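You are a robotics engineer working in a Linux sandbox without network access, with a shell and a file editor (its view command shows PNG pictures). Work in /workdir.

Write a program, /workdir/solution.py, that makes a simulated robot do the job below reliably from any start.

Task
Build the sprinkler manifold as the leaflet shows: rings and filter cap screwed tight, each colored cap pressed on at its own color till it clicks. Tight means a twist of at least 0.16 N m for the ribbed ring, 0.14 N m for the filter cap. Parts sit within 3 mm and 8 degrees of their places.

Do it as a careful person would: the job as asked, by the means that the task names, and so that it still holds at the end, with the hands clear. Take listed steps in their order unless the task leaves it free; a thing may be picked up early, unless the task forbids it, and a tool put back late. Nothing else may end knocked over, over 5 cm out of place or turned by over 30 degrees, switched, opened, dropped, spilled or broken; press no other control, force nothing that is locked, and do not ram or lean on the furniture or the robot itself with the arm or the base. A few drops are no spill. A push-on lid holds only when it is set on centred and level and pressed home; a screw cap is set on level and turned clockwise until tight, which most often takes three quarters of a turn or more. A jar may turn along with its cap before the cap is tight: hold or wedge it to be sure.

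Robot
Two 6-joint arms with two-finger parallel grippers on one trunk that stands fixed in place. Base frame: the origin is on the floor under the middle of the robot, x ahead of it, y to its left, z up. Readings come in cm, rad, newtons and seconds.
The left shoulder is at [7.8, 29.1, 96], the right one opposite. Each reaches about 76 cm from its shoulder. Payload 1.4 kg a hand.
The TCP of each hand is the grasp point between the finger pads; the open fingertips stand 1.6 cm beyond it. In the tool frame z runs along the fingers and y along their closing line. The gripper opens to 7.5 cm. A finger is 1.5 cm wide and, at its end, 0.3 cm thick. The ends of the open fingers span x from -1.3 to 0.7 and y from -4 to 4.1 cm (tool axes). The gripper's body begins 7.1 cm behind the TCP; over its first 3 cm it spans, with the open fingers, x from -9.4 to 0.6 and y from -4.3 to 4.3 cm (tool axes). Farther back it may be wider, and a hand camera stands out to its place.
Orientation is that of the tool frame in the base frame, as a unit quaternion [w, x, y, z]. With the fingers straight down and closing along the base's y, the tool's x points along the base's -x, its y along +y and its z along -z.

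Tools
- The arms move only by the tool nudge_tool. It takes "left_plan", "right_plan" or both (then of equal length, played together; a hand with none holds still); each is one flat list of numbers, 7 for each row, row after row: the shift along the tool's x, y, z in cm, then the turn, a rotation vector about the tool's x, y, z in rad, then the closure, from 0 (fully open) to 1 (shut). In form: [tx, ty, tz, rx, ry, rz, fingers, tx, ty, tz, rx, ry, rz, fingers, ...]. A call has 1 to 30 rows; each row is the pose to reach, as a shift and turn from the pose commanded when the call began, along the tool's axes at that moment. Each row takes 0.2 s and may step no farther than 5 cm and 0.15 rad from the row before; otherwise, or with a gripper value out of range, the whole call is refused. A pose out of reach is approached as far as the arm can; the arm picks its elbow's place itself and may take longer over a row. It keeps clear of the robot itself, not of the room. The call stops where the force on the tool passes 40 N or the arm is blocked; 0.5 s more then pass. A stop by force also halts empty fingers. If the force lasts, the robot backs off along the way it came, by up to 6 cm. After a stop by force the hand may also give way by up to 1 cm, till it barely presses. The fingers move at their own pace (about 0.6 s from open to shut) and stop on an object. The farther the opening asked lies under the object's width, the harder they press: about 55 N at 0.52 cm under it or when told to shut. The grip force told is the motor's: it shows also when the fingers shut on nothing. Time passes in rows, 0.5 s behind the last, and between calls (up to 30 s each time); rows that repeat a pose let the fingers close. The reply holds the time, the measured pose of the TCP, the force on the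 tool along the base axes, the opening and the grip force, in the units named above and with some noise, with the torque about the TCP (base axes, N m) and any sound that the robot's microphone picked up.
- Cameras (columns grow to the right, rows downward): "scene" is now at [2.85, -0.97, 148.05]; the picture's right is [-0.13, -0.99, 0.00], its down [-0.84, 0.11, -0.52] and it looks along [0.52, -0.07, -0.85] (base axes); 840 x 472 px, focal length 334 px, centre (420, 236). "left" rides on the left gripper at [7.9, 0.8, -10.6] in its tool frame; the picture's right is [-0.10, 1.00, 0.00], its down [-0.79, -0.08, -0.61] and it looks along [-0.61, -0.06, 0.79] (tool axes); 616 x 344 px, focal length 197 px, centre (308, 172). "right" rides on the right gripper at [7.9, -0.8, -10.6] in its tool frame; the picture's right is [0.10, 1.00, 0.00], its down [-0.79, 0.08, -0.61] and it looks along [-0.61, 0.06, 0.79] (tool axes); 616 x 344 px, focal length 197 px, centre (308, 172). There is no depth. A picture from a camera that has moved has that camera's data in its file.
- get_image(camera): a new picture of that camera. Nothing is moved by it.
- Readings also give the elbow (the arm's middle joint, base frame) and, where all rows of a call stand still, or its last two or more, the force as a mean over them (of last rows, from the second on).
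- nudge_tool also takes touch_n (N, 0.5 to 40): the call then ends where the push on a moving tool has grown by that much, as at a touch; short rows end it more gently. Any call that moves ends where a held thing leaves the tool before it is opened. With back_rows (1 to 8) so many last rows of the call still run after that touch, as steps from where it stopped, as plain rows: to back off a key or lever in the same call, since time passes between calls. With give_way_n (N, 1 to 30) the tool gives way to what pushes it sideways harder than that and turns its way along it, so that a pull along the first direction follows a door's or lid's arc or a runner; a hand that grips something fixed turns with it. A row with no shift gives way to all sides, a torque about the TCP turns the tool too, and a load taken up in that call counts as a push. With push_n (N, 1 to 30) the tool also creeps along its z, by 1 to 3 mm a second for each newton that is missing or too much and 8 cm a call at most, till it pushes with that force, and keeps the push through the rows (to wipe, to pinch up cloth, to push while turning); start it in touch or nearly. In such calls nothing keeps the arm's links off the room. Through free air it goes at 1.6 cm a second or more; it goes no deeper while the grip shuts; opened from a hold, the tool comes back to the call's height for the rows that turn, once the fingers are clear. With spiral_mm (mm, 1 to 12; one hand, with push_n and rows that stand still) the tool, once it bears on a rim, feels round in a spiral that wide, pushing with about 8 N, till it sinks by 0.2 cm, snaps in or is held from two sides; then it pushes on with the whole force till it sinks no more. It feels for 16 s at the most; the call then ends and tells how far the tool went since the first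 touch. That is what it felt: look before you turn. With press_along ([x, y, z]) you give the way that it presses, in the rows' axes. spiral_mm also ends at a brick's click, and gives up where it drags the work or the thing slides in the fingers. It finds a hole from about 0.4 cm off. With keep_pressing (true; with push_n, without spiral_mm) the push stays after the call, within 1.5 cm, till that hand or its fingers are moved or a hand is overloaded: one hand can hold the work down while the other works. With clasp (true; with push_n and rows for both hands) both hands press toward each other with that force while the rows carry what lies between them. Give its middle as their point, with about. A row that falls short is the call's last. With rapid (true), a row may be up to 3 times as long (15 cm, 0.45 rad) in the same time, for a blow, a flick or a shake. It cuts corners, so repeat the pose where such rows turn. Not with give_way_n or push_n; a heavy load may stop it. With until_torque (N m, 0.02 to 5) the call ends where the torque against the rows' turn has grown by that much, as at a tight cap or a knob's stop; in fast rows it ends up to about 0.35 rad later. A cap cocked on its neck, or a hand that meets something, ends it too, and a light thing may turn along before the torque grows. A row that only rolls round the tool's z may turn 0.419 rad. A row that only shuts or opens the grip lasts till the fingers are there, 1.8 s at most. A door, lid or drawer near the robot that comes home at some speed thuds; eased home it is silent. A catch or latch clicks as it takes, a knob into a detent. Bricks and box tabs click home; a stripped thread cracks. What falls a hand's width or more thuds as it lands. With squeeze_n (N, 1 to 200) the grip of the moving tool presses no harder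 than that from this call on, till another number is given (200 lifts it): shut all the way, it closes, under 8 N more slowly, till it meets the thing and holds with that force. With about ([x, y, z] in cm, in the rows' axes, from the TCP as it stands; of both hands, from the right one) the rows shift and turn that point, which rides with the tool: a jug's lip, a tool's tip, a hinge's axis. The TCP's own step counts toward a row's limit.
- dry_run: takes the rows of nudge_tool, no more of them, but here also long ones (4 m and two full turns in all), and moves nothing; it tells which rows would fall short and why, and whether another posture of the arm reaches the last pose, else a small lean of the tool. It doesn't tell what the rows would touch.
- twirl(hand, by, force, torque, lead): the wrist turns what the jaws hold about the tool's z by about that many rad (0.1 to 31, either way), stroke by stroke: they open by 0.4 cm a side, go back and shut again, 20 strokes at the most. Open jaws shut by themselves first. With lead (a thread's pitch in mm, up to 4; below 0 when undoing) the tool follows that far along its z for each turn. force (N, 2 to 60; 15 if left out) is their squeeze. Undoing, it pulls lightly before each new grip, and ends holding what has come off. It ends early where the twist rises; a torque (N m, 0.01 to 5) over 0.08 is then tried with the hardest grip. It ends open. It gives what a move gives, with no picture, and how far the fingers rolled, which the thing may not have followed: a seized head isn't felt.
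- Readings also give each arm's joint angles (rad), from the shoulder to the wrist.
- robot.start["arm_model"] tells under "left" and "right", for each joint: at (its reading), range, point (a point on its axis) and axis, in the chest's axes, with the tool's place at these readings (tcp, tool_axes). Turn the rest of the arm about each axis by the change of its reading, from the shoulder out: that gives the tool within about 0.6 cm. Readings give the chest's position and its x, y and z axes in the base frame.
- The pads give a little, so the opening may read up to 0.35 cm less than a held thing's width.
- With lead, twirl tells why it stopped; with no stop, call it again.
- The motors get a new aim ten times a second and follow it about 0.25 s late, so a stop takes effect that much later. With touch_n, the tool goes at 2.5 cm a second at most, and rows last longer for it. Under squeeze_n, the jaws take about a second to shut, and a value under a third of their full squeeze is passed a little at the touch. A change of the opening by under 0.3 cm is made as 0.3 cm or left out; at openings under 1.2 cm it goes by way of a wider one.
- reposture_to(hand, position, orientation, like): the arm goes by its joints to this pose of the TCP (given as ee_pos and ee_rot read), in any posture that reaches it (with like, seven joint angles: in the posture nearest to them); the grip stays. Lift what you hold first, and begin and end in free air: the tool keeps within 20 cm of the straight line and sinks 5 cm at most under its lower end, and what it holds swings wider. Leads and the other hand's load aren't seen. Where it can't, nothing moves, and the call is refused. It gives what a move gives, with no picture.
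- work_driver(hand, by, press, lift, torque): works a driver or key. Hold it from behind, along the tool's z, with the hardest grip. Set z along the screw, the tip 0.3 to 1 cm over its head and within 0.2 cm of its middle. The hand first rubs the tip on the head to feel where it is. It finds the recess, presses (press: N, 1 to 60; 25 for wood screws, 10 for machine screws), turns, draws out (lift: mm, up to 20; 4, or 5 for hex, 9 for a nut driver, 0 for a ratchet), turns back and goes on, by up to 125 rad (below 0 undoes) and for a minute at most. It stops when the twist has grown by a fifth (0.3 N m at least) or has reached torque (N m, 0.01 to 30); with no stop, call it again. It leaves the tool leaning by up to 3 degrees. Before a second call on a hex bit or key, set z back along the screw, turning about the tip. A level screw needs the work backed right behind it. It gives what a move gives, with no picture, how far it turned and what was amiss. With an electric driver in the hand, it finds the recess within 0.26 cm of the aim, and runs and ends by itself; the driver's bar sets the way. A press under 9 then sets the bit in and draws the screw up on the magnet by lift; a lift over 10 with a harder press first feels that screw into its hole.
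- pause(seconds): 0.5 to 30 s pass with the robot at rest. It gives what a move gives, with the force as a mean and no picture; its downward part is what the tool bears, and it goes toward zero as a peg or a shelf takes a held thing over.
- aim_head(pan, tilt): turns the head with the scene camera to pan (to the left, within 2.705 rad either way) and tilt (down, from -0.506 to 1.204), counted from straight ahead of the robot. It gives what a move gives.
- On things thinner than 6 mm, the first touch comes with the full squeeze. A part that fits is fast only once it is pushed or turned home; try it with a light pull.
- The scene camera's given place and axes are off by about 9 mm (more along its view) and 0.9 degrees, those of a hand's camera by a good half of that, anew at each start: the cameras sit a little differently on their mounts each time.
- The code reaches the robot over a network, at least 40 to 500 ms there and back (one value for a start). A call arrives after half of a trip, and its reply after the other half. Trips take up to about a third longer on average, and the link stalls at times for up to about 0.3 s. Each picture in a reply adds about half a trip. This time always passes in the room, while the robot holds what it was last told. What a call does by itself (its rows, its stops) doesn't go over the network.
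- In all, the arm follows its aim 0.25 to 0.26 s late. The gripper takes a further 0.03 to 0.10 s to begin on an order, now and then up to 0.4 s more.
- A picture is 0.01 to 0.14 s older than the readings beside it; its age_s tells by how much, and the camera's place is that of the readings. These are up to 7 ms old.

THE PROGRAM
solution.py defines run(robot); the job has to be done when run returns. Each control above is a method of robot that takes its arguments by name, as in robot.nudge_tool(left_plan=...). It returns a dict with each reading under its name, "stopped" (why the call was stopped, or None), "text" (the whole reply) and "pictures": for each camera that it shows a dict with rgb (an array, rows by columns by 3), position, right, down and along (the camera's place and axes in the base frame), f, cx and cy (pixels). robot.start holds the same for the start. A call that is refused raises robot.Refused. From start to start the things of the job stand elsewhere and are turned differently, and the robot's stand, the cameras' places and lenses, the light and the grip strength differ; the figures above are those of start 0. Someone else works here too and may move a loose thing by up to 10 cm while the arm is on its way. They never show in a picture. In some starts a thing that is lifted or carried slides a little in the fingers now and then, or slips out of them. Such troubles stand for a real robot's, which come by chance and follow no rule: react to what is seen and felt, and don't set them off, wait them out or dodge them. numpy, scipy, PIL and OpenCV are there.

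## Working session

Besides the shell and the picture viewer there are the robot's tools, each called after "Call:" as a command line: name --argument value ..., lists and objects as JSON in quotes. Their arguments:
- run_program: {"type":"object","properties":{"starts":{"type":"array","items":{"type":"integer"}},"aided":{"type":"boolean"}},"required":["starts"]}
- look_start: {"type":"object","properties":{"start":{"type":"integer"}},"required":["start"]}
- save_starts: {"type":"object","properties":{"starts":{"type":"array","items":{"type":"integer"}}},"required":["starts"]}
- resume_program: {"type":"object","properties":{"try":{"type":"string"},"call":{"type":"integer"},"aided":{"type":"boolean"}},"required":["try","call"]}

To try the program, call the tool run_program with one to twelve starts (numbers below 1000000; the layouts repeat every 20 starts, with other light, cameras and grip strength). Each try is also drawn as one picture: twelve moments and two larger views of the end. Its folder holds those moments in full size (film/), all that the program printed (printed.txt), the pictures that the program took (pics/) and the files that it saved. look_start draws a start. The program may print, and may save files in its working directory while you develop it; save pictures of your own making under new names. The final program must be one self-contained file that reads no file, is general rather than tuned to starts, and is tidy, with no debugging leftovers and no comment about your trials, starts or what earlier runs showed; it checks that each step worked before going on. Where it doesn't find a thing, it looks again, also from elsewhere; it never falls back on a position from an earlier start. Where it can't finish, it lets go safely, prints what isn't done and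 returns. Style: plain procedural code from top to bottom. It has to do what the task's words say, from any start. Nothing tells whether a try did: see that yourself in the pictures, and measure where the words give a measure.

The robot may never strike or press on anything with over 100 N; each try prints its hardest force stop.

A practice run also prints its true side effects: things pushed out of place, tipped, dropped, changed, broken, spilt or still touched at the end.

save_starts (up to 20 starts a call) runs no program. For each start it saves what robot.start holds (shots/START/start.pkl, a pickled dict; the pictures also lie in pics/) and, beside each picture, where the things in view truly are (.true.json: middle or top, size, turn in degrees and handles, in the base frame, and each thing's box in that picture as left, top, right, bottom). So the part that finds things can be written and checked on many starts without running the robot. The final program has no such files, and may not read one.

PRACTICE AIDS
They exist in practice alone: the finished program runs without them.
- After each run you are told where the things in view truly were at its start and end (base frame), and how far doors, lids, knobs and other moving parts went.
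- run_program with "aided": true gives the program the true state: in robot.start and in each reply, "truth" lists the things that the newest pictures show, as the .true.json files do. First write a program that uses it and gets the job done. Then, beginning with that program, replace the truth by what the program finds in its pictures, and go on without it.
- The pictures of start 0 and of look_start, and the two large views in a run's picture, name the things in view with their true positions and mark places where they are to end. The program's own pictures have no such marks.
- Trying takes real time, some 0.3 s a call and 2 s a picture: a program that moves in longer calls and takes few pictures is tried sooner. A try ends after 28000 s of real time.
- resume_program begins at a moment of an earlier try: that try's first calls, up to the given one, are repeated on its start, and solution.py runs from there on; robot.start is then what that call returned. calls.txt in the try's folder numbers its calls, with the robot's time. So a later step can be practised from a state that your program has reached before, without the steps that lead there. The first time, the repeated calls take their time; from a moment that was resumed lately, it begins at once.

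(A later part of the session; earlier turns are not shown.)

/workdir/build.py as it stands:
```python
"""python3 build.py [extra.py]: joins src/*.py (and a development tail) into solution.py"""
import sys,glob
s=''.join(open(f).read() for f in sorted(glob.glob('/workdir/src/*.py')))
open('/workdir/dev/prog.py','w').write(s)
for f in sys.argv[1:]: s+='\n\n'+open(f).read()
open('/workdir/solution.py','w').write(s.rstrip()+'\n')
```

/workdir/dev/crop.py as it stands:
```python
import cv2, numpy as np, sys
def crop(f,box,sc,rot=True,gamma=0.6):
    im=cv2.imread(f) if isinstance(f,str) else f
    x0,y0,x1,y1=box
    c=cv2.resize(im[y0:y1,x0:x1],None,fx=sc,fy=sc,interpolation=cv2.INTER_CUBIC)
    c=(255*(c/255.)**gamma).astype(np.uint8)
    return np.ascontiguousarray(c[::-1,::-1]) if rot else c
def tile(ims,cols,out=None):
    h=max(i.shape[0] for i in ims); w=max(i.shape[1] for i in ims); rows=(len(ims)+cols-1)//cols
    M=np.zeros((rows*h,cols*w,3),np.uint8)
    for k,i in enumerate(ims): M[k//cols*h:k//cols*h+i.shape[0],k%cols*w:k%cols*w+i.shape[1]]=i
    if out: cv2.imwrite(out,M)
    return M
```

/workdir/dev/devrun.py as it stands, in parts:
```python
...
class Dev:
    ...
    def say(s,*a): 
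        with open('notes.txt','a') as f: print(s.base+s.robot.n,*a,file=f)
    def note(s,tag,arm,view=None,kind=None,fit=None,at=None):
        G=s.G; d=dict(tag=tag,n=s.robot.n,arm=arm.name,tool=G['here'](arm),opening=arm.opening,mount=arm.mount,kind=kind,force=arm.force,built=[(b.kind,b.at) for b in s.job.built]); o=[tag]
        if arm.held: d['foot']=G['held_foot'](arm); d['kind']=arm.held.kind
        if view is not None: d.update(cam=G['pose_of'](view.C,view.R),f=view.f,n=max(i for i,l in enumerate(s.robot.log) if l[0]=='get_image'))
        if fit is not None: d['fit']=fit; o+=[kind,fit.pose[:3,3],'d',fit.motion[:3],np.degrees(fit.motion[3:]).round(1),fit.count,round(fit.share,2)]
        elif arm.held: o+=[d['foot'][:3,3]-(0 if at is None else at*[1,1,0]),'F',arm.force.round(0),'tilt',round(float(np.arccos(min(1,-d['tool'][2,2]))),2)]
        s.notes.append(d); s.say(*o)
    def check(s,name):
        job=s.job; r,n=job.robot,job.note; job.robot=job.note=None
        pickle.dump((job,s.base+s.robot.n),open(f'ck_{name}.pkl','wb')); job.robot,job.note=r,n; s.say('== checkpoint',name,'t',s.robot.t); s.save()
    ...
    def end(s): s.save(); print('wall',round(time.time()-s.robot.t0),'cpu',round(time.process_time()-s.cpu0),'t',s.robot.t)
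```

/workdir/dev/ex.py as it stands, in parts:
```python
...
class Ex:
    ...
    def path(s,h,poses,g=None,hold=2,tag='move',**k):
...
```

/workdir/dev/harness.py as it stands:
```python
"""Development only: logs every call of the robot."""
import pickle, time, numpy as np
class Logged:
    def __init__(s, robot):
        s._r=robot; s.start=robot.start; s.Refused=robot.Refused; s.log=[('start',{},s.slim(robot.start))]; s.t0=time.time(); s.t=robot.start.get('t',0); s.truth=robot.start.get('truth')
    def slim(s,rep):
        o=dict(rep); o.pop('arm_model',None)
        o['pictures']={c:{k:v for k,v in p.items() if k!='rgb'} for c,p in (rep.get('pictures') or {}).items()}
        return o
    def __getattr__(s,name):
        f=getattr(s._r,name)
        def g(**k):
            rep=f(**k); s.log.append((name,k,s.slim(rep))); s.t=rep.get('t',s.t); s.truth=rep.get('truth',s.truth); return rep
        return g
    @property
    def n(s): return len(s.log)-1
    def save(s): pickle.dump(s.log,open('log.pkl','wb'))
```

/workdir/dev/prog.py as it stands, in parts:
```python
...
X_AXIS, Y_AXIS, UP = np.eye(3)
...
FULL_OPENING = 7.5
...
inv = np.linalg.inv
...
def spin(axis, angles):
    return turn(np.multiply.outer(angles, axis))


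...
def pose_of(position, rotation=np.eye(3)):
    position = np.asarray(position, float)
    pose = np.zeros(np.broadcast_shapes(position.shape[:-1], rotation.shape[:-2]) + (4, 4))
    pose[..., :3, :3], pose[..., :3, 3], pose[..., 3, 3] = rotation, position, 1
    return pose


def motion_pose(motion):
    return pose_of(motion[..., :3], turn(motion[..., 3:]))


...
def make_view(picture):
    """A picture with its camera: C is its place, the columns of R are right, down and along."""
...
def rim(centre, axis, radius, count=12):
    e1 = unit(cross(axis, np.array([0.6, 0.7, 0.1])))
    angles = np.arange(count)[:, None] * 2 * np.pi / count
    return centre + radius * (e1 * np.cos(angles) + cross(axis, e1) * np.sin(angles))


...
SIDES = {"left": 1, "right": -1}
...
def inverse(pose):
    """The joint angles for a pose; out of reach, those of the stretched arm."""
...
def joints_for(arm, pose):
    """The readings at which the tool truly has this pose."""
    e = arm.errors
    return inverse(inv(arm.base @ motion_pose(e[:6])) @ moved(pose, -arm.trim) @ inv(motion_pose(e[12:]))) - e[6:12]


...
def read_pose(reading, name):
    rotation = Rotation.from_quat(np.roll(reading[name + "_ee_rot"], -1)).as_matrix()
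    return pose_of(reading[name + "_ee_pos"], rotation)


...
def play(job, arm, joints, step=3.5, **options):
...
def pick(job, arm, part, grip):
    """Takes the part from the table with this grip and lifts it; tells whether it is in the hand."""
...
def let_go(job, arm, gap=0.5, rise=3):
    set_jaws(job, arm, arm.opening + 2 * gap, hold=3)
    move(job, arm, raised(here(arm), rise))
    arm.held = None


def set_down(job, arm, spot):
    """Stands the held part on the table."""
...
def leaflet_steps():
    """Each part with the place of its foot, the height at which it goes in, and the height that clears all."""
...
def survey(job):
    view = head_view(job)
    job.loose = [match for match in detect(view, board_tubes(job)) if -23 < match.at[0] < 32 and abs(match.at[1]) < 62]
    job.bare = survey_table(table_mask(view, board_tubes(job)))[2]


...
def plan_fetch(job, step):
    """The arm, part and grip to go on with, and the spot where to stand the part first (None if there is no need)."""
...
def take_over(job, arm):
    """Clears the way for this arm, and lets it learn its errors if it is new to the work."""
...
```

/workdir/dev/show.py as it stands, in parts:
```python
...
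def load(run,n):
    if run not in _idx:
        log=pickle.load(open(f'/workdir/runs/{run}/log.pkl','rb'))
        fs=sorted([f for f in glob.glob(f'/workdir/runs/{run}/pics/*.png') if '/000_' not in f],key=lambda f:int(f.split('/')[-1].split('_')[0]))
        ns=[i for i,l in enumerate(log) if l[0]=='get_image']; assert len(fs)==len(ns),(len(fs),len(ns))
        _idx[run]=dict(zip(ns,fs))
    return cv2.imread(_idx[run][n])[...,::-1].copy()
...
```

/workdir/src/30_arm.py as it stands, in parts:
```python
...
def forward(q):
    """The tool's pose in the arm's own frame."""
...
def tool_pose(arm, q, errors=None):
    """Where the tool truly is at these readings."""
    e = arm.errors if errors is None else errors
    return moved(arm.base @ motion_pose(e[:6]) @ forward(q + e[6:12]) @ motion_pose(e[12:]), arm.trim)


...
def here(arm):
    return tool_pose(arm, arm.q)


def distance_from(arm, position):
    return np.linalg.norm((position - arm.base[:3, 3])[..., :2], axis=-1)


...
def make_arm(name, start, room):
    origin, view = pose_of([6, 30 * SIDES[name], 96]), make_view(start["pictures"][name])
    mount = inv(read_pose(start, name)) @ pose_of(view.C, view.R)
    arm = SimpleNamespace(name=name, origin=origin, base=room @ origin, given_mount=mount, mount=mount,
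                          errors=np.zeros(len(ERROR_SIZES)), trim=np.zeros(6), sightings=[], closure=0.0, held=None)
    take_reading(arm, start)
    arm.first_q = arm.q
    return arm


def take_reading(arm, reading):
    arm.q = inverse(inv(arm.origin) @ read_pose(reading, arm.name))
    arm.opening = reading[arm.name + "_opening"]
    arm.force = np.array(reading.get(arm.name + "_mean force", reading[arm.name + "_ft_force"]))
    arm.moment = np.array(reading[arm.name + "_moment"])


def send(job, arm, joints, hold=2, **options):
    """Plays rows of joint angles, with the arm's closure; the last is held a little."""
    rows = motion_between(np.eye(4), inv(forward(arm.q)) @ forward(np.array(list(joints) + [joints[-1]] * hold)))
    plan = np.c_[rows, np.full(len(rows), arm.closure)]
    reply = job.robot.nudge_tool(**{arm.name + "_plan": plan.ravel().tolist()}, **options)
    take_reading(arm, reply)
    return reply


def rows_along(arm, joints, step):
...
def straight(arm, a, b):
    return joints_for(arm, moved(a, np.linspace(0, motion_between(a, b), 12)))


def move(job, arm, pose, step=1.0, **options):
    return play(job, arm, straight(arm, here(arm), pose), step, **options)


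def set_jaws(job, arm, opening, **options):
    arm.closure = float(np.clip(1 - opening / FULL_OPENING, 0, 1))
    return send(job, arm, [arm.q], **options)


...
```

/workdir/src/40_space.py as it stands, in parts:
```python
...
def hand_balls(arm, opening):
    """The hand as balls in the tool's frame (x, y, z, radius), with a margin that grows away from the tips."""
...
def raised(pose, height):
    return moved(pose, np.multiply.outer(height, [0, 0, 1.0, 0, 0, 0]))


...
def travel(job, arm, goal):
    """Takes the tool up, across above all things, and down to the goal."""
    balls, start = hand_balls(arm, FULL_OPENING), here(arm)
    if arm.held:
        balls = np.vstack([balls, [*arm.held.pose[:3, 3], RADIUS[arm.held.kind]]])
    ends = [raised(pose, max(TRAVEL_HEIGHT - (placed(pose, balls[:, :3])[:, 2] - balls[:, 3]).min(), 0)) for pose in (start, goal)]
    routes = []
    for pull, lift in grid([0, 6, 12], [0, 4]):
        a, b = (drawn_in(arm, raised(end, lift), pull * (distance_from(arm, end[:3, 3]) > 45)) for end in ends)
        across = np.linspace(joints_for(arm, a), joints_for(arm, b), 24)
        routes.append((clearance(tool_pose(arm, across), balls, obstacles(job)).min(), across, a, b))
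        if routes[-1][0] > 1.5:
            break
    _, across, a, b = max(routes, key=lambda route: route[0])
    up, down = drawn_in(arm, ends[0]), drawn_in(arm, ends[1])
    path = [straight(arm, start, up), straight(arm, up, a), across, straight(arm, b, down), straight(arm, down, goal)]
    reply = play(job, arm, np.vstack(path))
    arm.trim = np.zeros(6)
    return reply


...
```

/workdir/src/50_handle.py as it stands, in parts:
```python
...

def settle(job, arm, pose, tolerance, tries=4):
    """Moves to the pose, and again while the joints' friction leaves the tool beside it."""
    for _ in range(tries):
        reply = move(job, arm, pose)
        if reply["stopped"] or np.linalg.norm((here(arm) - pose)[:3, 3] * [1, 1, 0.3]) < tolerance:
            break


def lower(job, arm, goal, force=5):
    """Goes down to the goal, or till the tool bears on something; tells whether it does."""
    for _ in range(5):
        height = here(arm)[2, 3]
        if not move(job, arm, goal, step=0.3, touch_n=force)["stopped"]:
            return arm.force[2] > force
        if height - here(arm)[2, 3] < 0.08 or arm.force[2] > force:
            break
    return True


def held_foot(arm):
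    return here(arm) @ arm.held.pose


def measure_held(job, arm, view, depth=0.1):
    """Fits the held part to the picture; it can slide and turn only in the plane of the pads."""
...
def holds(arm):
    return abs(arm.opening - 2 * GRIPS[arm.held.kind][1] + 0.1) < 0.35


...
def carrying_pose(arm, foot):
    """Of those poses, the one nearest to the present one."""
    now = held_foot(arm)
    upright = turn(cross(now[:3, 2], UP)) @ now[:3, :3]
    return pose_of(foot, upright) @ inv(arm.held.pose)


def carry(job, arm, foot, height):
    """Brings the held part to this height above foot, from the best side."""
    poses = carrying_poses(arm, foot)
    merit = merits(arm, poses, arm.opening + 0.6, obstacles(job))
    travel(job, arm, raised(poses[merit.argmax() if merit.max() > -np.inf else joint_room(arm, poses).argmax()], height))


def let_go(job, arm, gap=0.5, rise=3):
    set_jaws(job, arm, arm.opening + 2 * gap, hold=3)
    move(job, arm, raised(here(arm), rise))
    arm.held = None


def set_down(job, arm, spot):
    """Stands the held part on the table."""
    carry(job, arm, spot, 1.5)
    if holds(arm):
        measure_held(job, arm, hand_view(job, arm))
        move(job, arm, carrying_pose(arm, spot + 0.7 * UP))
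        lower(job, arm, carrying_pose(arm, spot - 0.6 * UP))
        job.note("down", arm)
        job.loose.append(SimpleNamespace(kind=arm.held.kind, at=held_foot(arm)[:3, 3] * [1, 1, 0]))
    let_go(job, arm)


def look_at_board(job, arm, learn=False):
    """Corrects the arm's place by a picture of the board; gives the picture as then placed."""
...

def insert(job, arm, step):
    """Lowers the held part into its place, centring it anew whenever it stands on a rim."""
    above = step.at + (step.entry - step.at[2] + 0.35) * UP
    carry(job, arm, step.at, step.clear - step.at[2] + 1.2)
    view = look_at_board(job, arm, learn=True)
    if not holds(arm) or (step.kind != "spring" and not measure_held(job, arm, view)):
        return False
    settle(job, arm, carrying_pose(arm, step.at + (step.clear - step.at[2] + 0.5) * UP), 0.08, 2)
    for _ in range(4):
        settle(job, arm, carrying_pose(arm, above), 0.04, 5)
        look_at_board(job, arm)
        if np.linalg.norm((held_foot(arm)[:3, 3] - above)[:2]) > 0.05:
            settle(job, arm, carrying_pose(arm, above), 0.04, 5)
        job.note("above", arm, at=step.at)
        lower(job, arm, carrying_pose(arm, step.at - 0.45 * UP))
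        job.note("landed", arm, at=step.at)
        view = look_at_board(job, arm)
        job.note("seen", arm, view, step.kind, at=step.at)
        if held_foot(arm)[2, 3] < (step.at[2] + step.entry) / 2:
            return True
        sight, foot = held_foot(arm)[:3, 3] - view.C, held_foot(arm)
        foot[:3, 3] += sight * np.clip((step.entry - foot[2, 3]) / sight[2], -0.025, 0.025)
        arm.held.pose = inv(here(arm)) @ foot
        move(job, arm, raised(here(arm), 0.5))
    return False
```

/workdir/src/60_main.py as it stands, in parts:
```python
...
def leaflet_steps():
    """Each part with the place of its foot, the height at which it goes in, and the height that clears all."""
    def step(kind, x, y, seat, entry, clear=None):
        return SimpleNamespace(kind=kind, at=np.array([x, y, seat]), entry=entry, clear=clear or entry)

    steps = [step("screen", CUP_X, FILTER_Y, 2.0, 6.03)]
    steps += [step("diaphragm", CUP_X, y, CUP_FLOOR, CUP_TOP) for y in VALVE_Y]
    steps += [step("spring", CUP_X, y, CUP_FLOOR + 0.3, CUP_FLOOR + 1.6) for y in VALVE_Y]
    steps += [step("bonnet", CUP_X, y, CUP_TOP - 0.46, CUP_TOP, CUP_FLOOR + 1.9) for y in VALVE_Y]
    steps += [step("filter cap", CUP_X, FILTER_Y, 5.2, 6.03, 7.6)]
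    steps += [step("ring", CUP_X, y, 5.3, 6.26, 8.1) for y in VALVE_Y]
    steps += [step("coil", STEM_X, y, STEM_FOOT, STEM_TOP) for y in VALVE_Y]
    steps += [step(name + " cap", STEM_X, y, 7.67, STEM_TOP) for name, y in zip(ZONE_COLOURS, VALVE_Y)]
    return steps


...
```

```bash
cd /workdir/dev; cat > t3.py <<'E'
from show import *
def track(run,a,b,h='right'):
    log=pickle.load(open(f'/workdir/runs/{run}/log.pkl','rb')); O=inv(pose_of([6,-30,96])); A=read_pose(log[0][2],h); M=inv(A)@(lambda v:pose_of(v.C,v.R))(make_view(dict(log[0][2]['pictures'][h],rgb=np.zeros((2,2,3))))); qa0=inverse(O@A)
    for i,(name,k,r) in enumerate(log[1:],1):
        if name=='get_image':
            if h in r['pictures'] and a<=i<=b: v=make_view(dict(r['pictures'][h],rgb=np.zeros((2,2,3)))); print(i,'  img drift',((pose_of(v.C,v.R)@inv(M)-P)[:3,3]*10).round(1))
            continue
        if h+'_plan' in k: A=A@motion_pose(np.array(k[h+'_plan'][-7:-1]))
        P=read_pose(r,h); qa=inverse(O@A)
        if a<=i<=b: print(i,'err',((P-A)[:3,3]*10).round(1),'dq',((qa-qa0)*1000).round().astype(int),'qerr',((inverse(O@P)-qa)*1000).round().astype(int),np.array(r[h+'_ft_force']).round())
        qa0=qa
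track('010_start1',16,46); track('013_start1',30,41)
E
python3 t3.py
```

```text
16 err [-1.6 -0.1  1.9] dq [-73 -70 228  91  64  99] qerr [-2 -5 -1 11 -6 -7] [0. 0. 1.]
17   img drift [-0.2 -0.   0.1]
18 err [-1.4 -0.2  1. ] dq [ 0  2  2 -4  0  0] qerr [-2 -3 -1  8 -6 -7] [-1.  0. -0.]
19 err [-1.9  0.2  1.4] dq [ 0  2  2 -4  0  0] qerr [-1 -5  1  9 -5 -6] [-0. -0.  1.]
20 err [-1.5  0.1  1.3] dq [ 0  2  2 -4  0  0] qerr [-1 -4 -1  9 -5 -6] [-2.  0.  0.]
21 err [-0.8 -0.   1.4] dq [ 0  2  2 -4  0  0] qerr [-2 -3 -2  7 -5 -7] [-0.  0.  1.]
22 err [-1.4  0.4  0.8] dq [ 0  2  2 -4  0  0] qerr [ 0 -4  2  4 -5 -6] [ 0. -1.  1.]
23 err [-1.   0.3 -0. ] dq [ 0 -2 -2  4  0  0] qerr [-1 -2  2  2 -5 -6] [-2. -0.  1.]
24 err [-1.   0.3 -1. ] dq [ 0 -2 -2  4  0  0] qerr [-1  0  4 -2 -5 -6] [-2. -0.  0.]
25 err [-0.5  0.5 -0.6] dq [ 0 -2 -2  4  0  0] qerr [ 0  1  1  0 -5 -6] [-0.  0.  0.]
26 err [-0.7 -0.  -1.3] dq [ 0 -2 -2  4  0  0] qerr [-2  2  3 -3 -5 -7] [ 1. -0.  0.]
27 err [ 0.3 -0.  -0.9] dq [ 0 -2 -2  4  0  0] qerr [-2  3  0 -3 -5 -7] [-1.  1. -0.]
28 err [ 0.3 -0.2 -0.5] dq [ 0  2  2 -4  0  0] qerr [-2  4 -3  2 -5 -6] [-0.  0.  1.]
29 err [ 0.   0.2 -0. ] dq [ 0  2  2 -4  0  0] qerr [-1  2 -3  3 -5 -6] [-0.  0.  2.]
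30 err [-0.6  0.4  0.1] dq [ 0  2  2 -4  0  0] qerr [-1  1 -3  6 -5 -6] [-1. -1.  1.]
31 err [-0.2  0.4  0.6] dq [ 0  2  2 -4  0  0] qerr [-1  0 -3  5 -5 -6] [-0.  0.  0.]
32 err [-0.6  0.2 -0.4] dq [ 0  2  2 -4  0  0] qerr [-1  2 -1  4 -5 -6] [ 2. -0.  0.]
33 err [ 0.1  0.4 -1.4] dq [ 0 -3  5 -1  0  0] qerr [ 1  3  2 -5  0 -1] [ 4. -1.  0.]
34 err [ 0.7  0.6 -1.1] dq [ 0 -3  5 -1  0  0] qerr [ 1  4 -2 -3 -2 -1] [2. 0. 0.]
35 err [ 0.2  0.3 -1.5] dq [ 0 -3  5 -1  0  0] qerr [ 0  3  2 -5 -2 -2] [ 2. -0.  0.]
36 err [-0.  -0.2 -1.8] dq [ 0 -3  5 -1  0  0] qerr [-1  3  4 -6 -2 -1] [ 2. -0. -1.]
37 err [ 0.6  0.6 -1. ] dq [ 0 -3  5 -1  0  0] qerr [ 1  4 -1 -3 -2 -1] [ 2.  1. -0.]
38 err [-0.5  0.6 -1. ] dq [ 0  3 -5  1  0  0] qerr [ 1  0  4 -4 -2 -1] [ 4.  1. -0.]
39 err [ 0.4 -0.1  0.2] dq [ 0  3 -5  1  0  0] qerr [-1 -2  3 -5 -2 -1] [-2.  1. -0.]
40 err [-0.3  0.2  0.5] dq [ 0  3 -5  1  0  0] qerr [ 0 -5  5 -5 -2  0] [-1.  0.  0.]
41 err [0.1 0.  0.7] dq [ 0  3 -5  1  0  0] qerr [-1 -4  3 -3 -2  0] [-2. -0. -0.]
42 err [-0.7  0.5 -0.3] dq [ 0  3 -5  1  0  0] qerr [ 0 -3  7 -5 -2  1] [-2. -0.  0.]
43 err [ 0.3  0.6 -0.2] dq [ 0 -3  5 -1  0  0] qerr [ 1  0  1 -3 -2 -1] [-2.  0. -0.]
44 err [ 0.3  0.2 -0.5] dq [ 0 -3  5 -1  0  0] qerr [ 0  2 -1 -1 -2  0] [ 2. -0. -1.]
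45 err [-0.3  0.1 -1.1] dq [ 0 -3  5 -1  0  0] qerr [-1  1  3 -4 -2  0] [2. 0. 0.]
46 err [ 0.7  0.1 -1.1] dq [ 0 -3  5 -1  0  0] qerr [-1  4 -1 -3 -2  0] [ 1. -0. -1.]
30 err [-1.4 -1.  -1.1] dq [  0   1  36 -44  -2   1] qerr [ 0 -2  6  1  1 -3] [ 3.  1. -0.]
31 err [ 0.5 -0.2  0.4] dq [ 2  0 -8  3  2  0] qerr [ 0  3 -8  6  2 -2] [0. 0. 0.]
32 err [-0.7 -1.2 -1. ] dq [  0  -4  18 -10   0   0] qerr [-1 -3 10 -5  1 -3] [4. 2. 0.]
33 err [ 0.2 -0.6 -0.8] dq [  1   7 -18  11   1   1] qerr [ -1  -6  15 -15  -1  -5] [-4. -3. -0.]
34 err [ 0.1 -0.2 -0.3] dq [ 0  2 -5  9  2  2] qerr [ 0 -1  4 -4  1  2] [0. 0. 0.]
35 err [-0.2 -0.1 -0.2] dq [ -1  -5  11 -11  -2  -7] qerr [ 0  5 -8  9 -2  1] [0. 0. 0.]
36   img drift [-0.6 -0.1 -0.2]
37 err [-1.1 -0.8 -1.9] dq [  0  -5  10 -13   1   0] qerr [-1 -1  8 -3  0  2] [ 4.  1. -0.]
38 err [ 0.6 -0.2 -0.6] dq [  1   2 -10   8  -1  -2] qerr [-1 -1  5 -7  1  4] [-2. -0. -1.]
39 err [ 0.   0.1 -1.4] dq [ 0  0  3  4 -1 -2] qerr [ 1  4 -3  1  2 -1] [2. 2. 0.]
40 err [-0.7 -0.5 -1.5] dq [-2 -5  8 -8 -1  4] qerr [ 0  4 -3  5  3  2] [3. 2. 1.]
41 err [-1.2 -0.3 -2.1] dq [ 0  0  0 -4 -1 -2] qerr [ 1 -1  9 -5  2 -1] [4. 1. 0.]
```

```bash
cd /workdir/dev; cat > t3.py <<'E'
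from show import *
R=[]
for run in ('007_start1','007_start2','007_start3','007_start4','011_start1','011_start2','013_start1'):
  for h in SIDES:
    log=pickle.load(open(f'/workdir/runs/{run}/log.pkl','rb')); O=inv(pose_of([6,30*SIDES[h],96])); A=read_pose(log[0][2],h); M=inv(A)@(lambda v:pose_of(v.C,v.R))(make_view(dict(log[0][2]['pictures'][h],rgb=np.zeros((2,2,3))))); E=[]; D=[]
    for i,(name,k,r) in enumerate(log[1:],1):
        if name=='get_image':
            if h in r['pictures']: v=make_view(dict(r['pictures'][h],rgb=np.zeros((2,2,3)))); Q=pose_of(v.C,v.R)@inv(M); D.append(np.r_[(Q-P)[:3,3]@B*10,np.linalg.norm((Q-A)[:3,3])*10-np.linalg.norm((P-A)[:3,3])*10])
            continue
        if h+'_plan' not in k: continue
        if r['stopped']: break
        m=np.array(k[h+'_plan'][-7:-1]); A=A@motion_pose(m); P=read_pose(r,h); qa=inverse(O@A); B=spin(UP,qa[0])
        E.append(np.r_[(P-A)[:3,3]@B*10,np.linalg.norm(m[:3]),qa[2]])
    E=np.array(E)
    if len(E)>5:
        big=E[:,3]>3
        print(run,h,len(E),'big',E[big,:3].mean(0).round(1),E[big,:3].std(0).round(1),'small',E[~big,:3].mean(0).round(1),E[~big,:3].std(0).round(1),'drift',np.std(D,0).round(1)[:3],np.mean(D,0)[3].round(1))
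E
python3 t3.py
```

```text
007_start1 left 16 big [ 0.1  0.1 -0.7] [1.  0.7 0.9] small [-0.1  0.3 -1.7] [0. 0. 0.] drift [0.2 0.2 0.3] -0.1
007_start1 right 24 big [-0.3 -0.1  0.2] [0.7 0.9 1.6] small [-0.  -0.2 -0.4] [0.3 0.2 0.8] drift [0.2 0.2 0.2] 0.2
007_start2 left 10 big [0.2 0.2 0.1] [0.6 0.7 1.3] small [-0.3 -0.1 -0.3] [0.8 0.1 1.4] drift [0.5 0.3 0.7] 0.2
007_start2 right 24 big [-0.4  0.4  0. ] [1.1 0.9 1. ] small [-0.5  0.8 -0.5] [0.8 0.7 0.8] drift [0.2 0.2 0.2] 0.1
007_start3 left 16 big [-0.1  0.4  0.1] [0.6 0.7 0.8] small [-0.5  0.4 -0.6] [0. 0. 0.] drift [0.2 0.2 0.1] 0.1
007_start3 right 24 big [-0.1  0.1  0.1] [0.9 1.2 1. ] small [-0.6 -0.4 -0.4] [0.3 0.8 0.6] drift [0.2 0.2 0.1] -0.0
007_start4 left 16 big [ 0.1  0.  -0.5] [0.4 0.5 0.8] small [nan nan nan] [nan nan nan] drift [0.1 0.2 0.2] 0.1
007_start4 right 24 big [-0.  -0.   0.5] [0.6 0.7 0.5] small [-0.3 -0.2  0.1] [0.3 0.5 0.5] drift [0.2 0.2 0.2] 0.1
011_start1 right 15 big [-0.1 -0.1  0.7] [1.  0.8 1.1] small [-0.2  0.8  0.6] [0.8 0.3 1.1] drift [0.1 0.2 0.2] 0.0
011_start2 right 13 big [-0.9  0.6 -0.1] [1.  0.8 1.1] small [-0.2  0.8  0.9] [0.1 0.2 0.3] drift [0.1 0.2 0.2] 0.1
013_start1 right 27 big [0.2 0.1 1.3] [0.9 0.7 0.7] small [-0.5 -0.3 -0.9] [0.7 0.3 0.8] drift [0.1 0.2 0.3] 0.2/workdir/dev/t3.py:17: RuntimeWarning: Mean of empty slice.
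  print(run,h,len(E),'big',E[big,:3].mean(0).round(1),E[big,:3].std(0).round(1),'small',E[~big,:3].mean(0).round(1),E[~big,:3].std(0).round(1),'drift',np.std(D,0).round(1)[:3],np.mean(D,0)[3].round(1))
numpy/_core/_methods.py:136: RuntimeWarning: invalid value encountered in divide
  ret = um.true_divide(
numpy/_core/_methods.py:222: RuntimeWarning: Degrees of freedom <= 0 for slice
  ret = _var(a, axis=axis, dtype=dtype, out=out, ddof=ddof,
numpy/_core/_methods.py:180: RuntimeWarning: invalid value encountered in divide
  arrmean = um.true_divide(arrmean, div, out=arrmean,
numpy/_core/_methods.py:211: RuntimeWarning: invalid value encountered in divide
  ret = um.true_divide(
```

```bash
cd /workdir; python3 - <<'E'
s=open('src/30_arm.py').read()
s=s.replace("    arm.first_q = arm.q\n","    arm.first_q = arm.aim = arm.q\n")
s=s.replace('''inv(forward(arm.q)) @ forward(np.array(list(joints)''','''inv(forward(arm.aim)) @ forward(np.array(list(joints)''')
s=s.replace('''    take_reading(arm, reply)
    return reply
''','''    take_reading(arm, reply)
    arm.aim = arm.q if reply["stopped"] else joints[-1]
    return reply
''')
s=s.replace('''def distance_from(''','''def aimed(arm):
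    return tool_pose(arm, arm.aim)


def distance_from(''')
s=s.replace("straight(arm, here(arm), pose)","straight(arm, aimed(arm), pose)").replace("send(job, arm, [arm.q], **options)","send(job, arm, [arm.aim], **options)")
open('src/30_arm.py','w').write(s)
s=open('src/40_space.py').read()
s=s.replace("balls, start = hand_balls(arm, FULL_OPENING), here(arm)","balls, start = hand_balls(arm, FULL_OPENING), aimed(arm)")
open('src/40_space.py','w').write(s)
s=open('src/50_handle.py').read()
a=s.index('def settle'); b=s.index('def held_foot')
s=s[:a]+'''def settle(job, arm, pose, tolerance, tries=4):
    """Moves to the pose, and aims off against what the joints' friction leaves."""
    aim = pose
    for _ in range(tries):
        stopped = move(job, arm, aim)["stopped"]
        miss = (here(arm) - pose)[:3, 3]
        if stopped or np.linalg.norm(miss * [1, 1, 0.3]) < tolerance:
            break
        aim = pose_of(-np.clip(0.5 * miss + 0.3 * (pose - aim)[:3, 3], -0.2, 0.2)) @ pose


def lower(job, arm, depth, force=4):
    """Goes down in short steps by this much, or till the tool bears on something; tells whether it does."""
    start = aimed(arm)
    for down in np.linspace(0, depth, int(depth / 0.22) + 2)[1:]:
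        if move(job, arm, raised(start, -down))["stopped"] or arm.force[2] > force:
            return True
    return False


'''+s[b:]
s=s.replace('''        move(job, arm, carrying_pose(arm, spot + 0.7 * UP))
        lower(job, arm, carrying_pose(arm, spot - 0.6 * UP))
''','''        move(job, arm, carrying_pose(arm, spot + 0.4 * UP))
        lower(job, arm, 1.5, 3)
''')
s=s.replace('''    set_jaws(job, arm, arm.opening + 2 * gap, hold=3)
''','''    arm.closure = 1 - min(arm.opening + 2 * gap, FULL_OPENING) / FULL_OPENING
    send(job, arm, [arm.aim, arm.aim, arm.q], hold=2)
''')
a=s.index('def insert')
s=s[:a]+'''def insert(job, arm, step):
    """Lowers the held part into its place, centring it anew whenever it stands on a rim."""
    def over(height):
        return np.r_[step.at[:2], height]

    carry(job, arm, step.at, step.clear - step.at[2] + 1.2)
    view = look_at_board(job, arm, learn=True)
    if not holds(arm) or (step.kind != "spring" and not measure_held(job, arm, view)):
        return False
    if step.clear > step.entry:
        settle(job, arm, carrying_pose(arm, over(step.clear + 0.4)), 0.1, 2)
    for tap in range(8):
        above = over(step.entry + 0.25)
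        settle(job, arm, carrying_pose(arm, above), 0.04, 2 if tap == 0 else 4)
        if tap == 0:
            look_at_board(job, arm)
            settle(job, arm, carrying_pose(arm, above), 0.04)
        job.note("above", arm, at=step.at)
        bears = lower(job, arm, 0.85)
        if not bears and held_foot(arm)[2, 3] > step.at[2] + 0.8:
            move(job, arm, raised(aimed(arm), step.at[2] + 0.4 - held_foot(arm)[2, 3]), step=0.5, touch_n=14)
        if not bears:
            lower(job, arm, held_foot(arm)[2, 3] - step.at[2] + 0.7)
        job.note("landed", arm, at=step.at)
        view = look_at_board(job, arm)
        job.note("seen", arm, view, step.kind, at=step.at)
        if held_foot(arm)[2, 3] < (step.at[2] + step.entry) / 2:
            return True
        sight, foot = held_foot(arm)[:3, 3] - view.C, held_foot(arm)
        foot[:3, 3] += sight * np.clip((step.entry - foot[2, 3]) / sight[2], -0.025, 0.025)
        arm.held.pose = inv(here(arm)) @ foot
        move(job, arm, raised(here(arm), 0.3))
    return False


'''
open('src/50_handle.py','w').write(s)
s=open('src/60_main.py').read()
s=s.replace('FILTER_Y, 2.0, 6.03','FILTER_Y, 2.15, 6.03').replace('5.2, 6.03, 7.6','5.2, 6.03, 7.9')
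open('src/60_main.py','w').write(s)
E
python3 build.py exp/e1.py
```

```text
(no output)
```

Call:
run_program --starts '[1]'

```text
start 1: the program ran to its end; ended at 779 s after 436 calls; force stops 0; side effects: none; picture: runs/014_start1/film.png
truly, at the start (base frame, cm): valve diaphragm middle [63.1, 9.0, 74.8], turned 147.0 degrees; valve spring middle [37.8, 7.9, 74.8], turned -148.0 degrees; valve bonnet middle [45.5, 23.2, 75.3], turned -24.0 degrees; solenoid coil middle [34.9, -43.4, 75.5], turned -77.0 degrees; valve diaphragm middle [39.5, -21.8, 74.8], turned -54.0 degrees; valve spring middle [57.3, 6.5, 74.8], turned 19.0 degrees; valve bonnet middle [36.1, -9.3, 75.3], turned -140.0 degrees; solenoid coil middle [61.1, -58.7, 75.5], turned -134.0 degrees; valve diaphragm middle [53.8, 29.3, 74.8], turned -167.0 degrees; valve spring middle [66.5, -9.4, 74.8], turned -119.0 degrees; valve bonnet middle [48.7, 11.7, 75.3], turned -26.0 degrees; solenoid coil middle [44.5, -50.6, 75.5], turned -133.0 degrees; filter screen middle [52.9, 4.2, 76.8], turned -10.0 degrees; ribbed ring middle [46.4, -42.2, 74.7], turned 47.0 degrees; red zone cap middle [37.5, -37.8, 74.7], turned 7.0 degrees; ribbed ring middle [54.4, -51.2, 74.7], turned 109.0 degrees
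truly, at the end (base frame, cm): valve bonnet middle [53.9, -32.4, 80.9], turned -111.0 degrees; solenoid coil middle [34.9, -43.4, 75.5], turned -77.0 degrees; valve bonnet middle [53.9, -15.1, 80.9], turned -150.0 degrees; solenoid coil middle [61.1, -58.7, 75.5], turned -134.0 degrees; valve spring middle [66.5, -9.4, 74.8], turned -119.0 degrees; valve bonnet middle [54.1, -23.7, 80.9], turned -64.0 degrees; solenoid coil middle [44.5, -50.6, 75.5], turned -133.0 degrees; filter screen middle [54.0, -5.9, 79.0], turned -20.0 degrees; ribbed ring middle [46.4, -42.2, 74.7], turned 47.0 degrees; red zone cap middle [37.5, -37.8, 74.7], turned 7.0 degrees; ribbed ring middle [54.4, -51.2, 74.7], turned 109.0 degrees; blue zone cap middle [33.5, -30.1, 74.7], turned 77.0 degrees; ribbed ring middle [58.7, -42.4, 74.7], turned -179.0 degrees; yellow zone cap middle [37.8, -31.5, 74.7], turned -48.0 degrees; filter cap middle [70.2, 3.5, 75.5], turned -75.0 degrees; manifold leaflet middle [82.3, -30.1, 87.3], turned -92.0 degrees
wall 520 cpu 21 t 778.3
```

```bash
cd /workdir; tail -n +3 runs/014_start1/notes.txt | grep -v -e ' table ' -e seen | cut -c1-110
```

```text
3 plan screen right [ 0.58 23.65  0.  ] None 0.45
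25 held screen [ 0.38 23.53  1.83] d [0.04 0.04 0.2 ] [ 0.8 -0.1  0. ] 190 0.73
27 held screen [ 1.64 13.17  7.36] d [-0.1  -0.05  0.05] [ 0.2  0.2 -0. ] 182 0.72
30 above [-0.06  0.    6.22] F [-2. -1.  0.] tilt 0.44
39 landed [-0.02  0.01  2.11] F [-5. -3.  5.] tilt 0.44
40 insert True
43 placed screen [ 1.55 13.35  2.22] d [-0.05  0.04 -0.  ] [-0.  0.  0.] 186 0.91
43 == checkpoint 1 t 74.0
43 plan diaphragm right [-12.83  -2.37   0.  ] None 0.25
53 held diaphragm [-12.98  -2.7    1.86] d [ 0.18  0.03 -0.03] [ 0.1 -0.9 -0. ] 214 0.96
55 held diaphragm [1.46 4.16 7.15] d [-0.    0.01 -0.02] [-0.2  0.3  0. ] 174 0.85
61 above [-0.   -0.01  6.22] F [-1. -0. -0.] tilt 0.24
64 landed [ 0.02 -0.05  5.96] F [1. 0. 5.] tilt 0.24
68 above [0.02 0.02 6.2 ] F [ 0.  0. -0.] tilt 0.24
71 landed [-0.   -0.06  5.99] F [0. 0. 6.] tilt 0.24
77 above [ 0.03 -0.03  6.25] F [ 0. -0. -0.] tilt 0.24
85 landed [0.14 0.05 5.01] F [-1. -0.  5.] tilt 0.24
86 insert True
89 placed diaphragm [1.68 4.27 5.08] d [ 0.08 -0.04  0.  ] [ 0. -0. -0.] 245 0.9
89 == checkpoint 2 t 148.3
89 plan diaphragm left [ 1.48 48.44  0.  ] [-17.  20.   0.] 0.05
116 held diaphragm [ 1.35 48.83  2.06] d [ 0.2  -0.02  0.02] [ 0.  -1.1  0. ] 187 1.0
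118 held diaphragm [-16.85  19.98   1.38] d [ 0.03 -0.03 -0.08] [-0.3 -0.4  0. ] 175 0.94
123 down [-17.    20.01  -0.23] F [-0.  0.  4.] tilt 0.03
125 plan diaphragm right [-17.    20.01  -0.  ] None 0.2
137 held diaphragm [-17.04  20.27   1.73] d [ 0.08  0.08 -0.1 ] [ 0.3 -0.4 -0. ] 206 0.93
139 held diaphragm [ 1.57 -4.57  7.08] d [ 0.02  0.   -0.05] [ 0.1 -0.  -0. ] 171 0.85
146 above [ 0.06 -0.08  6.2 ] F [-0.  0.  0.] tilt 0.19
153 landed [ 0.08 -0.03  5.05] F [2. 0. 4.] tilt 0.19
154 insert True
157 placed diaphragm [ 1.67 -4.31  5.08] d [0.07 0.08 0.  ] [ 0. -0.  0.] 258 0.91
157 == checkpoint 3 t 277.4
157 plan diaphragm left [10.57 28.1   0.  ] [-17.  20.   0.] 0.6
168 held diaphragm [10.69 28.43  1.87] d [ 0.18 -0.08 -0.18] [ 0.  -0.4  0. ] 271 0.91
170 held diaphragm [-16.9   19.76   1.4 ] d [ 0.09 -0.11 -0.08] [-0.2 -0.3  0. ] 273 0.93
175 down [-16.96  19.96  -0.35] F [-2.  1.  4.] tilt 0.58
177 plan diaphragm right [-16.96  19.96  -0.  ] None 0.2
188 held diaphragm [-16.82  20.2    1.83] d [ 0.09  0.1  -0.13] [ 1.  -0.8 -0. ] 199 0.9
190 held diaphragm [  1.67 -13.04   6.99] d [ 0.05 -0.01 -0.08] [ 0.1 -0.6 -0. ] 172 0.85
197 above [ 0.01 -0.05  6.2 ] F [ 1. -0. -0.] tilt 0.17
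205 landed [0.06 0.03 4.97] F [ 3. -0.  5.] tilt 0.17
206 insert True
209 placed diaphragm [  1.62 -13.11   5.08] d [ 0.02 -0.02  0.  ] [ 0. -0. -0.] 262 0.94
209 == checkpoint 4 t 376.6
209 plan spring right [-14.74  27.18   0.  ] None 0.25
220 held spring [-14.55  26.8    1.87] d [-0.04  0.04  0.  ] [-0.2  0.2 -0. ] 36 0.8
227 above [0.01 0.01 6.91] F [ 1. -0.  0.] tilt 0.26
230 landed [0.05 0.05 6.57] F [4. 1. 7.] tilt 0.26
236 above [0.06 0.02 6.91] F [ 0. -0.  0.] tilt 0.26
244 landed [0.04 0.01 5.67] F [4. 1. 9.] tilt 0.26
245 insert True
248 placed spring [1.72 4.37 5.38] d [0.12 0.06 0.  ] [-0. -0.  0.] 30 0.58
248 == checkpoint 5 t 436.2
248 plan spring right [ 5.01 25.99  0.  ] None 0.7
253 pick failed 3.39
256 plan spring right [ 4.75 25.75  0.  ] None 0.65
263 pick failed 3.39
266 plan spring right [ 4.75 25.75  0.  ] None 0.65
272 pick failed 3.39
275 plan spring right [ 4.75 25.75  0.  ] None 0.65
278 pick failed 3.39
281 == checkpoint 6 t 522.9
281 plan spring right [ 4.75 25.75  0.  ] None 0.65
292 held spring [ 4.92 25.67  1.73] d [-0.05  0.03 -0.06] [-0.2  0.4 -0. ] 23 0.43
301 above [ 0.12 -0.02  6.87] F [-2.  0.  0.] tilt 0.65
303 landed [0.12 0.   6.65] F [0. 0. 6.] tilt 0.66
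309 above [0.04 0.01 6.81] F [-0. -0. -1.] tilt 0.65
312 landed [ 0.08 -0.03  6.55] F [-2.  0.  6.] tilt 0.65
318 above [ 0.07 -0.03  6.92] F [ 0. -0.  1.] tilt 0.65
320 landed [0.13 0.05 6.78] F [-3. -0.  5.] tilt 0.66
325 above [ 0.02 -0.02  6.89] F [ 2. -0. -1.] tilt 0.65
332 landed [-0.01 -0.    5.59] F [-5.  0.  7.] tilt 0.65
333 insert True
336 placed spring [  1.52 -13.13   5.38] d [-0.08 -0.04 -0.  ] [-0.  0.  0.] 30 0.54
336 == checkpoint 7 t 608.9
336 plan bonnet right [-16.34  10.13   0.  ] None 0.25
347 held bonnet [-16.15  10.03   1.8 ] d [ 0.05  0.04 -0.06] [ 0.2 -0.5 -0. ] 103 0.63
349 held bonnet [1.8  4.35 8.07] d [ 0.12  0.04 -0.01] [ 0.2 -0.3 -0. ] 106 0.65
353 above [-0.02 -0.01  6.29] F [-1. -0.  1.] tilt 0.23
358 landed [-0.04 -0.05  5.52] F [4. 1. 7.] tilt 0.23
359 insert True
362 placed bonnet [1.56 4.27 5.53] d [-0.04 -0.04 -0.  ] [-0.  0. -0.] 110 0.72
362 == checkpoint 8 t 649.4
362 plan bonnet right [-3.68 30.94  0.  ] None 0.55
373 held bonnet [-3.52 30.83  1.71] d [ 0.04  0.03 -0.01] [ 1.2 -1.3  0. ] 114 0.58
375 held bonnet [ 1.47 -4.44  8.03] d [ 0.07  0.01 -0.04] [ 0.1 -0.6 -0. ] 120 0.64
380 above [-0.03 -0.01  6.18] F [-2. -0.  1.] tilt 0.51
385 landed [ 0.23 -0.01  5.53] F [-1. -0.  6.] tilt 0.51
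386 insert True
389 placed bonnet [ 1.81 -4.4   5.53] d [ 0.21 -0.01  0.  ] [-0. -0.  0.] 174 0.79
389 == checkpoint 9 t 690.9
389 plan bonnet left [-6.93 42.33  0.  ] [-17.   21.5   0. ] 0.0
400 held bonnet [-7.13 42.6   1.75] d [ 0.04 -0.01 -0.08] [-0.1 -0.7 -0. ] 123 0.9
402 held bonnet [-17.08  21.56   1.16] d [-0.02  0.03 -0.2 ] [-0.2 -0.3 -0. ] 131 0.94
406 down [-16.95  21.47  -0.04] F [ 1. -1.  4.] tilt 0.02
408 plan bonnet right [-16.95  21.47  -0.  ] None 0.2
420 held bonnet [-16.8   21.48   1.67] d [ 0.04  0.05 -0.05] [ 0.1 -0.1 -0. ] 109 0.67
422 held bonnet [  1.63 -13.24   8.04] d [-0.03 -0.01  0.01] [0.  0.3 0. ] 119 0.75
427 above [-0.   -0.04  6.23] F [-0.  0.  0.] tilt 0.2
432 landed [-0.01 -0.02  5.48] F [-1. -1.  5.] tilt 0.2
433 insert True
436 placed bonnet [  1.52 -13.12   5.53] d [-0.08 -0.03 -0.  ] [-0.  0. -0.] 129 0.79
436 == checkpoint 10 t 778.3
```

```bash
cd /workdir; cat > exp/e2.py <<'E'
import sys; sys.path.insert(0,'/workdir/dev')
from devrun import Dev
def fetch(job,dev,step):
    for attempt in range(4):
        arm,part,grip,spot=plan_fetch(job,step); dev.say('plan',step.kind,arm.name,part.at,spot,round(np.arccos(-grip[2,2]),2)); take_over(job,arm)
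        if not pick(job,arm,part,grip):
            dev.say('pick failed',arm.opening); survey(job); continue
        if spot is not None: set_down(job,arm,spot); continue
        return arm
def extra(r): return r['text'].split('head pan')[-1].partition('\n')[2][:150]
def run(robot):
    dev=Dev(robot,globals()); job=dev.start('014_start1/ck_10'); S=leaflet_steps()
    for a in job.arms.values(): a.robot=None
    try:
        for k in (11,10):
            step=S[k]; arm=fetch(job,dev,step); ok=insert(job,arm,step); dev.say('insert',ok,held_foot(arm)[:3,3]); dev.check(f'in{k}')
            base=pose_of(held_foot(arm)[:3,3]*[1,1,0]); P0=inv(base)@aimed(arm); a=0; tot=0
            def go(b,**o):
                return play(job,arm,joints_for(arm,base@pose_of(np.zeros(3),spin(UP,np.linspace(a,b,12)))@P0),**o)
            set_jaws(job,arm,arm.opening+.8); set_jaws(job,arm,0,squeeze_n=12,hold=4)
            for stroke in range(11):
                o=[]
                while a>-0.49:
                    r=go(a-0.25); a-=.25; tot+=.25; o.append(round(float(arm.moment[2]),2))
                    if extra(r): o.append(extra(r))
                dev.say('stroke',tot,o,'F',arm.force.round(),'z',held_foot(arm)[2,3].round(2))
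                w=arm.opening; set_jaws(job,arm,w+.8,hold=3); go(.5); a=.5; set_jaws(job,arm,0,squeeze_n=12,hold=4)
                if stroke%3==0: job.note('turned',arm,look_at_board(job,arm),step.kind,at=step.at)
            let_go(job,arm); job.built.append(SimpleNamespace(kind=step.kind,at=step.at)); dev.check(f'done{k}')
    finally: dev.end()
E
python3 build.py exp/e2.py
```

```text
(no output)
```

Call:
resume_program --try "014_start1" --call 436

```text
start 1: the program crashed; ended at 1148 s after 192 calls; force stops 0; side effects: none; picture: runs/015_start1/film.png
truly, at the start (base frame, cm): valve diaphragm middle [63.1, 9.0, 74.8], turned 147.0 degrees; valve spring middle [37.8, 7.9, 74.8], turned -148.0 degrees; valve bonnet middle [45.5, 23.2, 75.3], turned -24.0 degrees; solenoid coil middle [34.9, -43.4, 75.5], turned -77.0 degrees; valve diaphragm middle [39.5, -21.8, 74.8], turned -54.0 degrees; valve spring middle [57.3, 6.5, 74.8], turned 19.0 degrees; valve bonnet middle [36.1, -9.3, 75.3], turned -140.0 degrees; solenoid coil middle [61.1, -58.7, 75.5], turned -134.0 degrees; valve diaphragm middle [53.8, 29.3, 74.8], turned -167.0 degrees; valve spring middle [66.5, -9.4, 74.8], turned -119.0 degrees; valve bonnet middle [48.7, 11.7, 75.3], turned -26.0 degrees; solenoid coil middle [44.5, -50.6, 75.5], turned -133.0 degrees; filter screen middle [52.9, 4.2, 76.8], turned -10.0 degrees; ribbed ring middle [46.4, -42.2, 74.7], turned 47.0 degrees; red zone cap middle [37.5, -37.8, 74.7], turned 7.0 degrees; ribbed ring middle [54.4, -51.2, 74.7], turned 109.0 degrees
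truly, at the end (base frame, cm): valve bonnet middle [53.9, -32.4, 80.9], turned -111.0 degrees; solenoid coil middle [34.9, -43.4, 75.5], turned -77.0 degrees; valve bonnet middle [54.0, -15.1, 80.9], turned -150.0 degrees; solenoid coil middle [61.1, -58.7, 75.5], turned -134.0 degrees; valve spring middle [66.5, -9.4, 74.8], turned -119.0 degrees; valve bonnet middle [54.1, -23.7, 80.9], turned -64.0 degrees; solenoid coil middle [44.5, -50.6, 75.5], turned -133.0 degrees; filter screen middle [54.0, -5.9, 79.0], turned -20.0 degrees; ribbed ring middle [54.0, -15.0, 80.3], turned -139.0 degrees; red zone cap middle [37.5, -37.8, 74.7], turned 7.0 degrees; ribbed ring middle [54.4, -51.2, 74.7], turned 109.0 degrees; blue zone cap middle [33.5, -30.1, 74.7], turned 77.0 degrees; ribbed ring middle [58.7, -42.4, 74.7], turned -179.0 degrees; yellow zone cap middle [37.8, -31.5, 74.7], turned -48.0 degrees; filter cap middle [70.2, 3.5, 75.5], turned -75.0 degrees
wall 272 cpu 7 t 1147.0
Traceback (most recent call last):
  File "solution.py", line 1124, in run
    step=S[k]; arm=fetch(job,dev,step); ok=insert(job,arm,step); dev.say('insert',ok,held_foot(arm)[:3,3]); dev.check(f'in{k}')
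                                           ~~~~~~^^^^^^^^^^^^^^
  File "solution.py", line 981, in insert
    carry(job, arm, step.at, step.clear - step.at[2] + 1.2)
    ~~~~~^^^^^^^^^^^^^^^^^^^^^^^^^^^^^^^^^^^^^^^^^^^^^^^^^^
  File "solution.py", line 942, in carry
    poses = carrying_poses(arm, foot)
  File "solution.py", line 928, in carrying_poses
    axis = arm.held.pose[:3, 2]
           ^^^^^^^^
AttributeError: 'NoneType' object has no attribute 'held'
```

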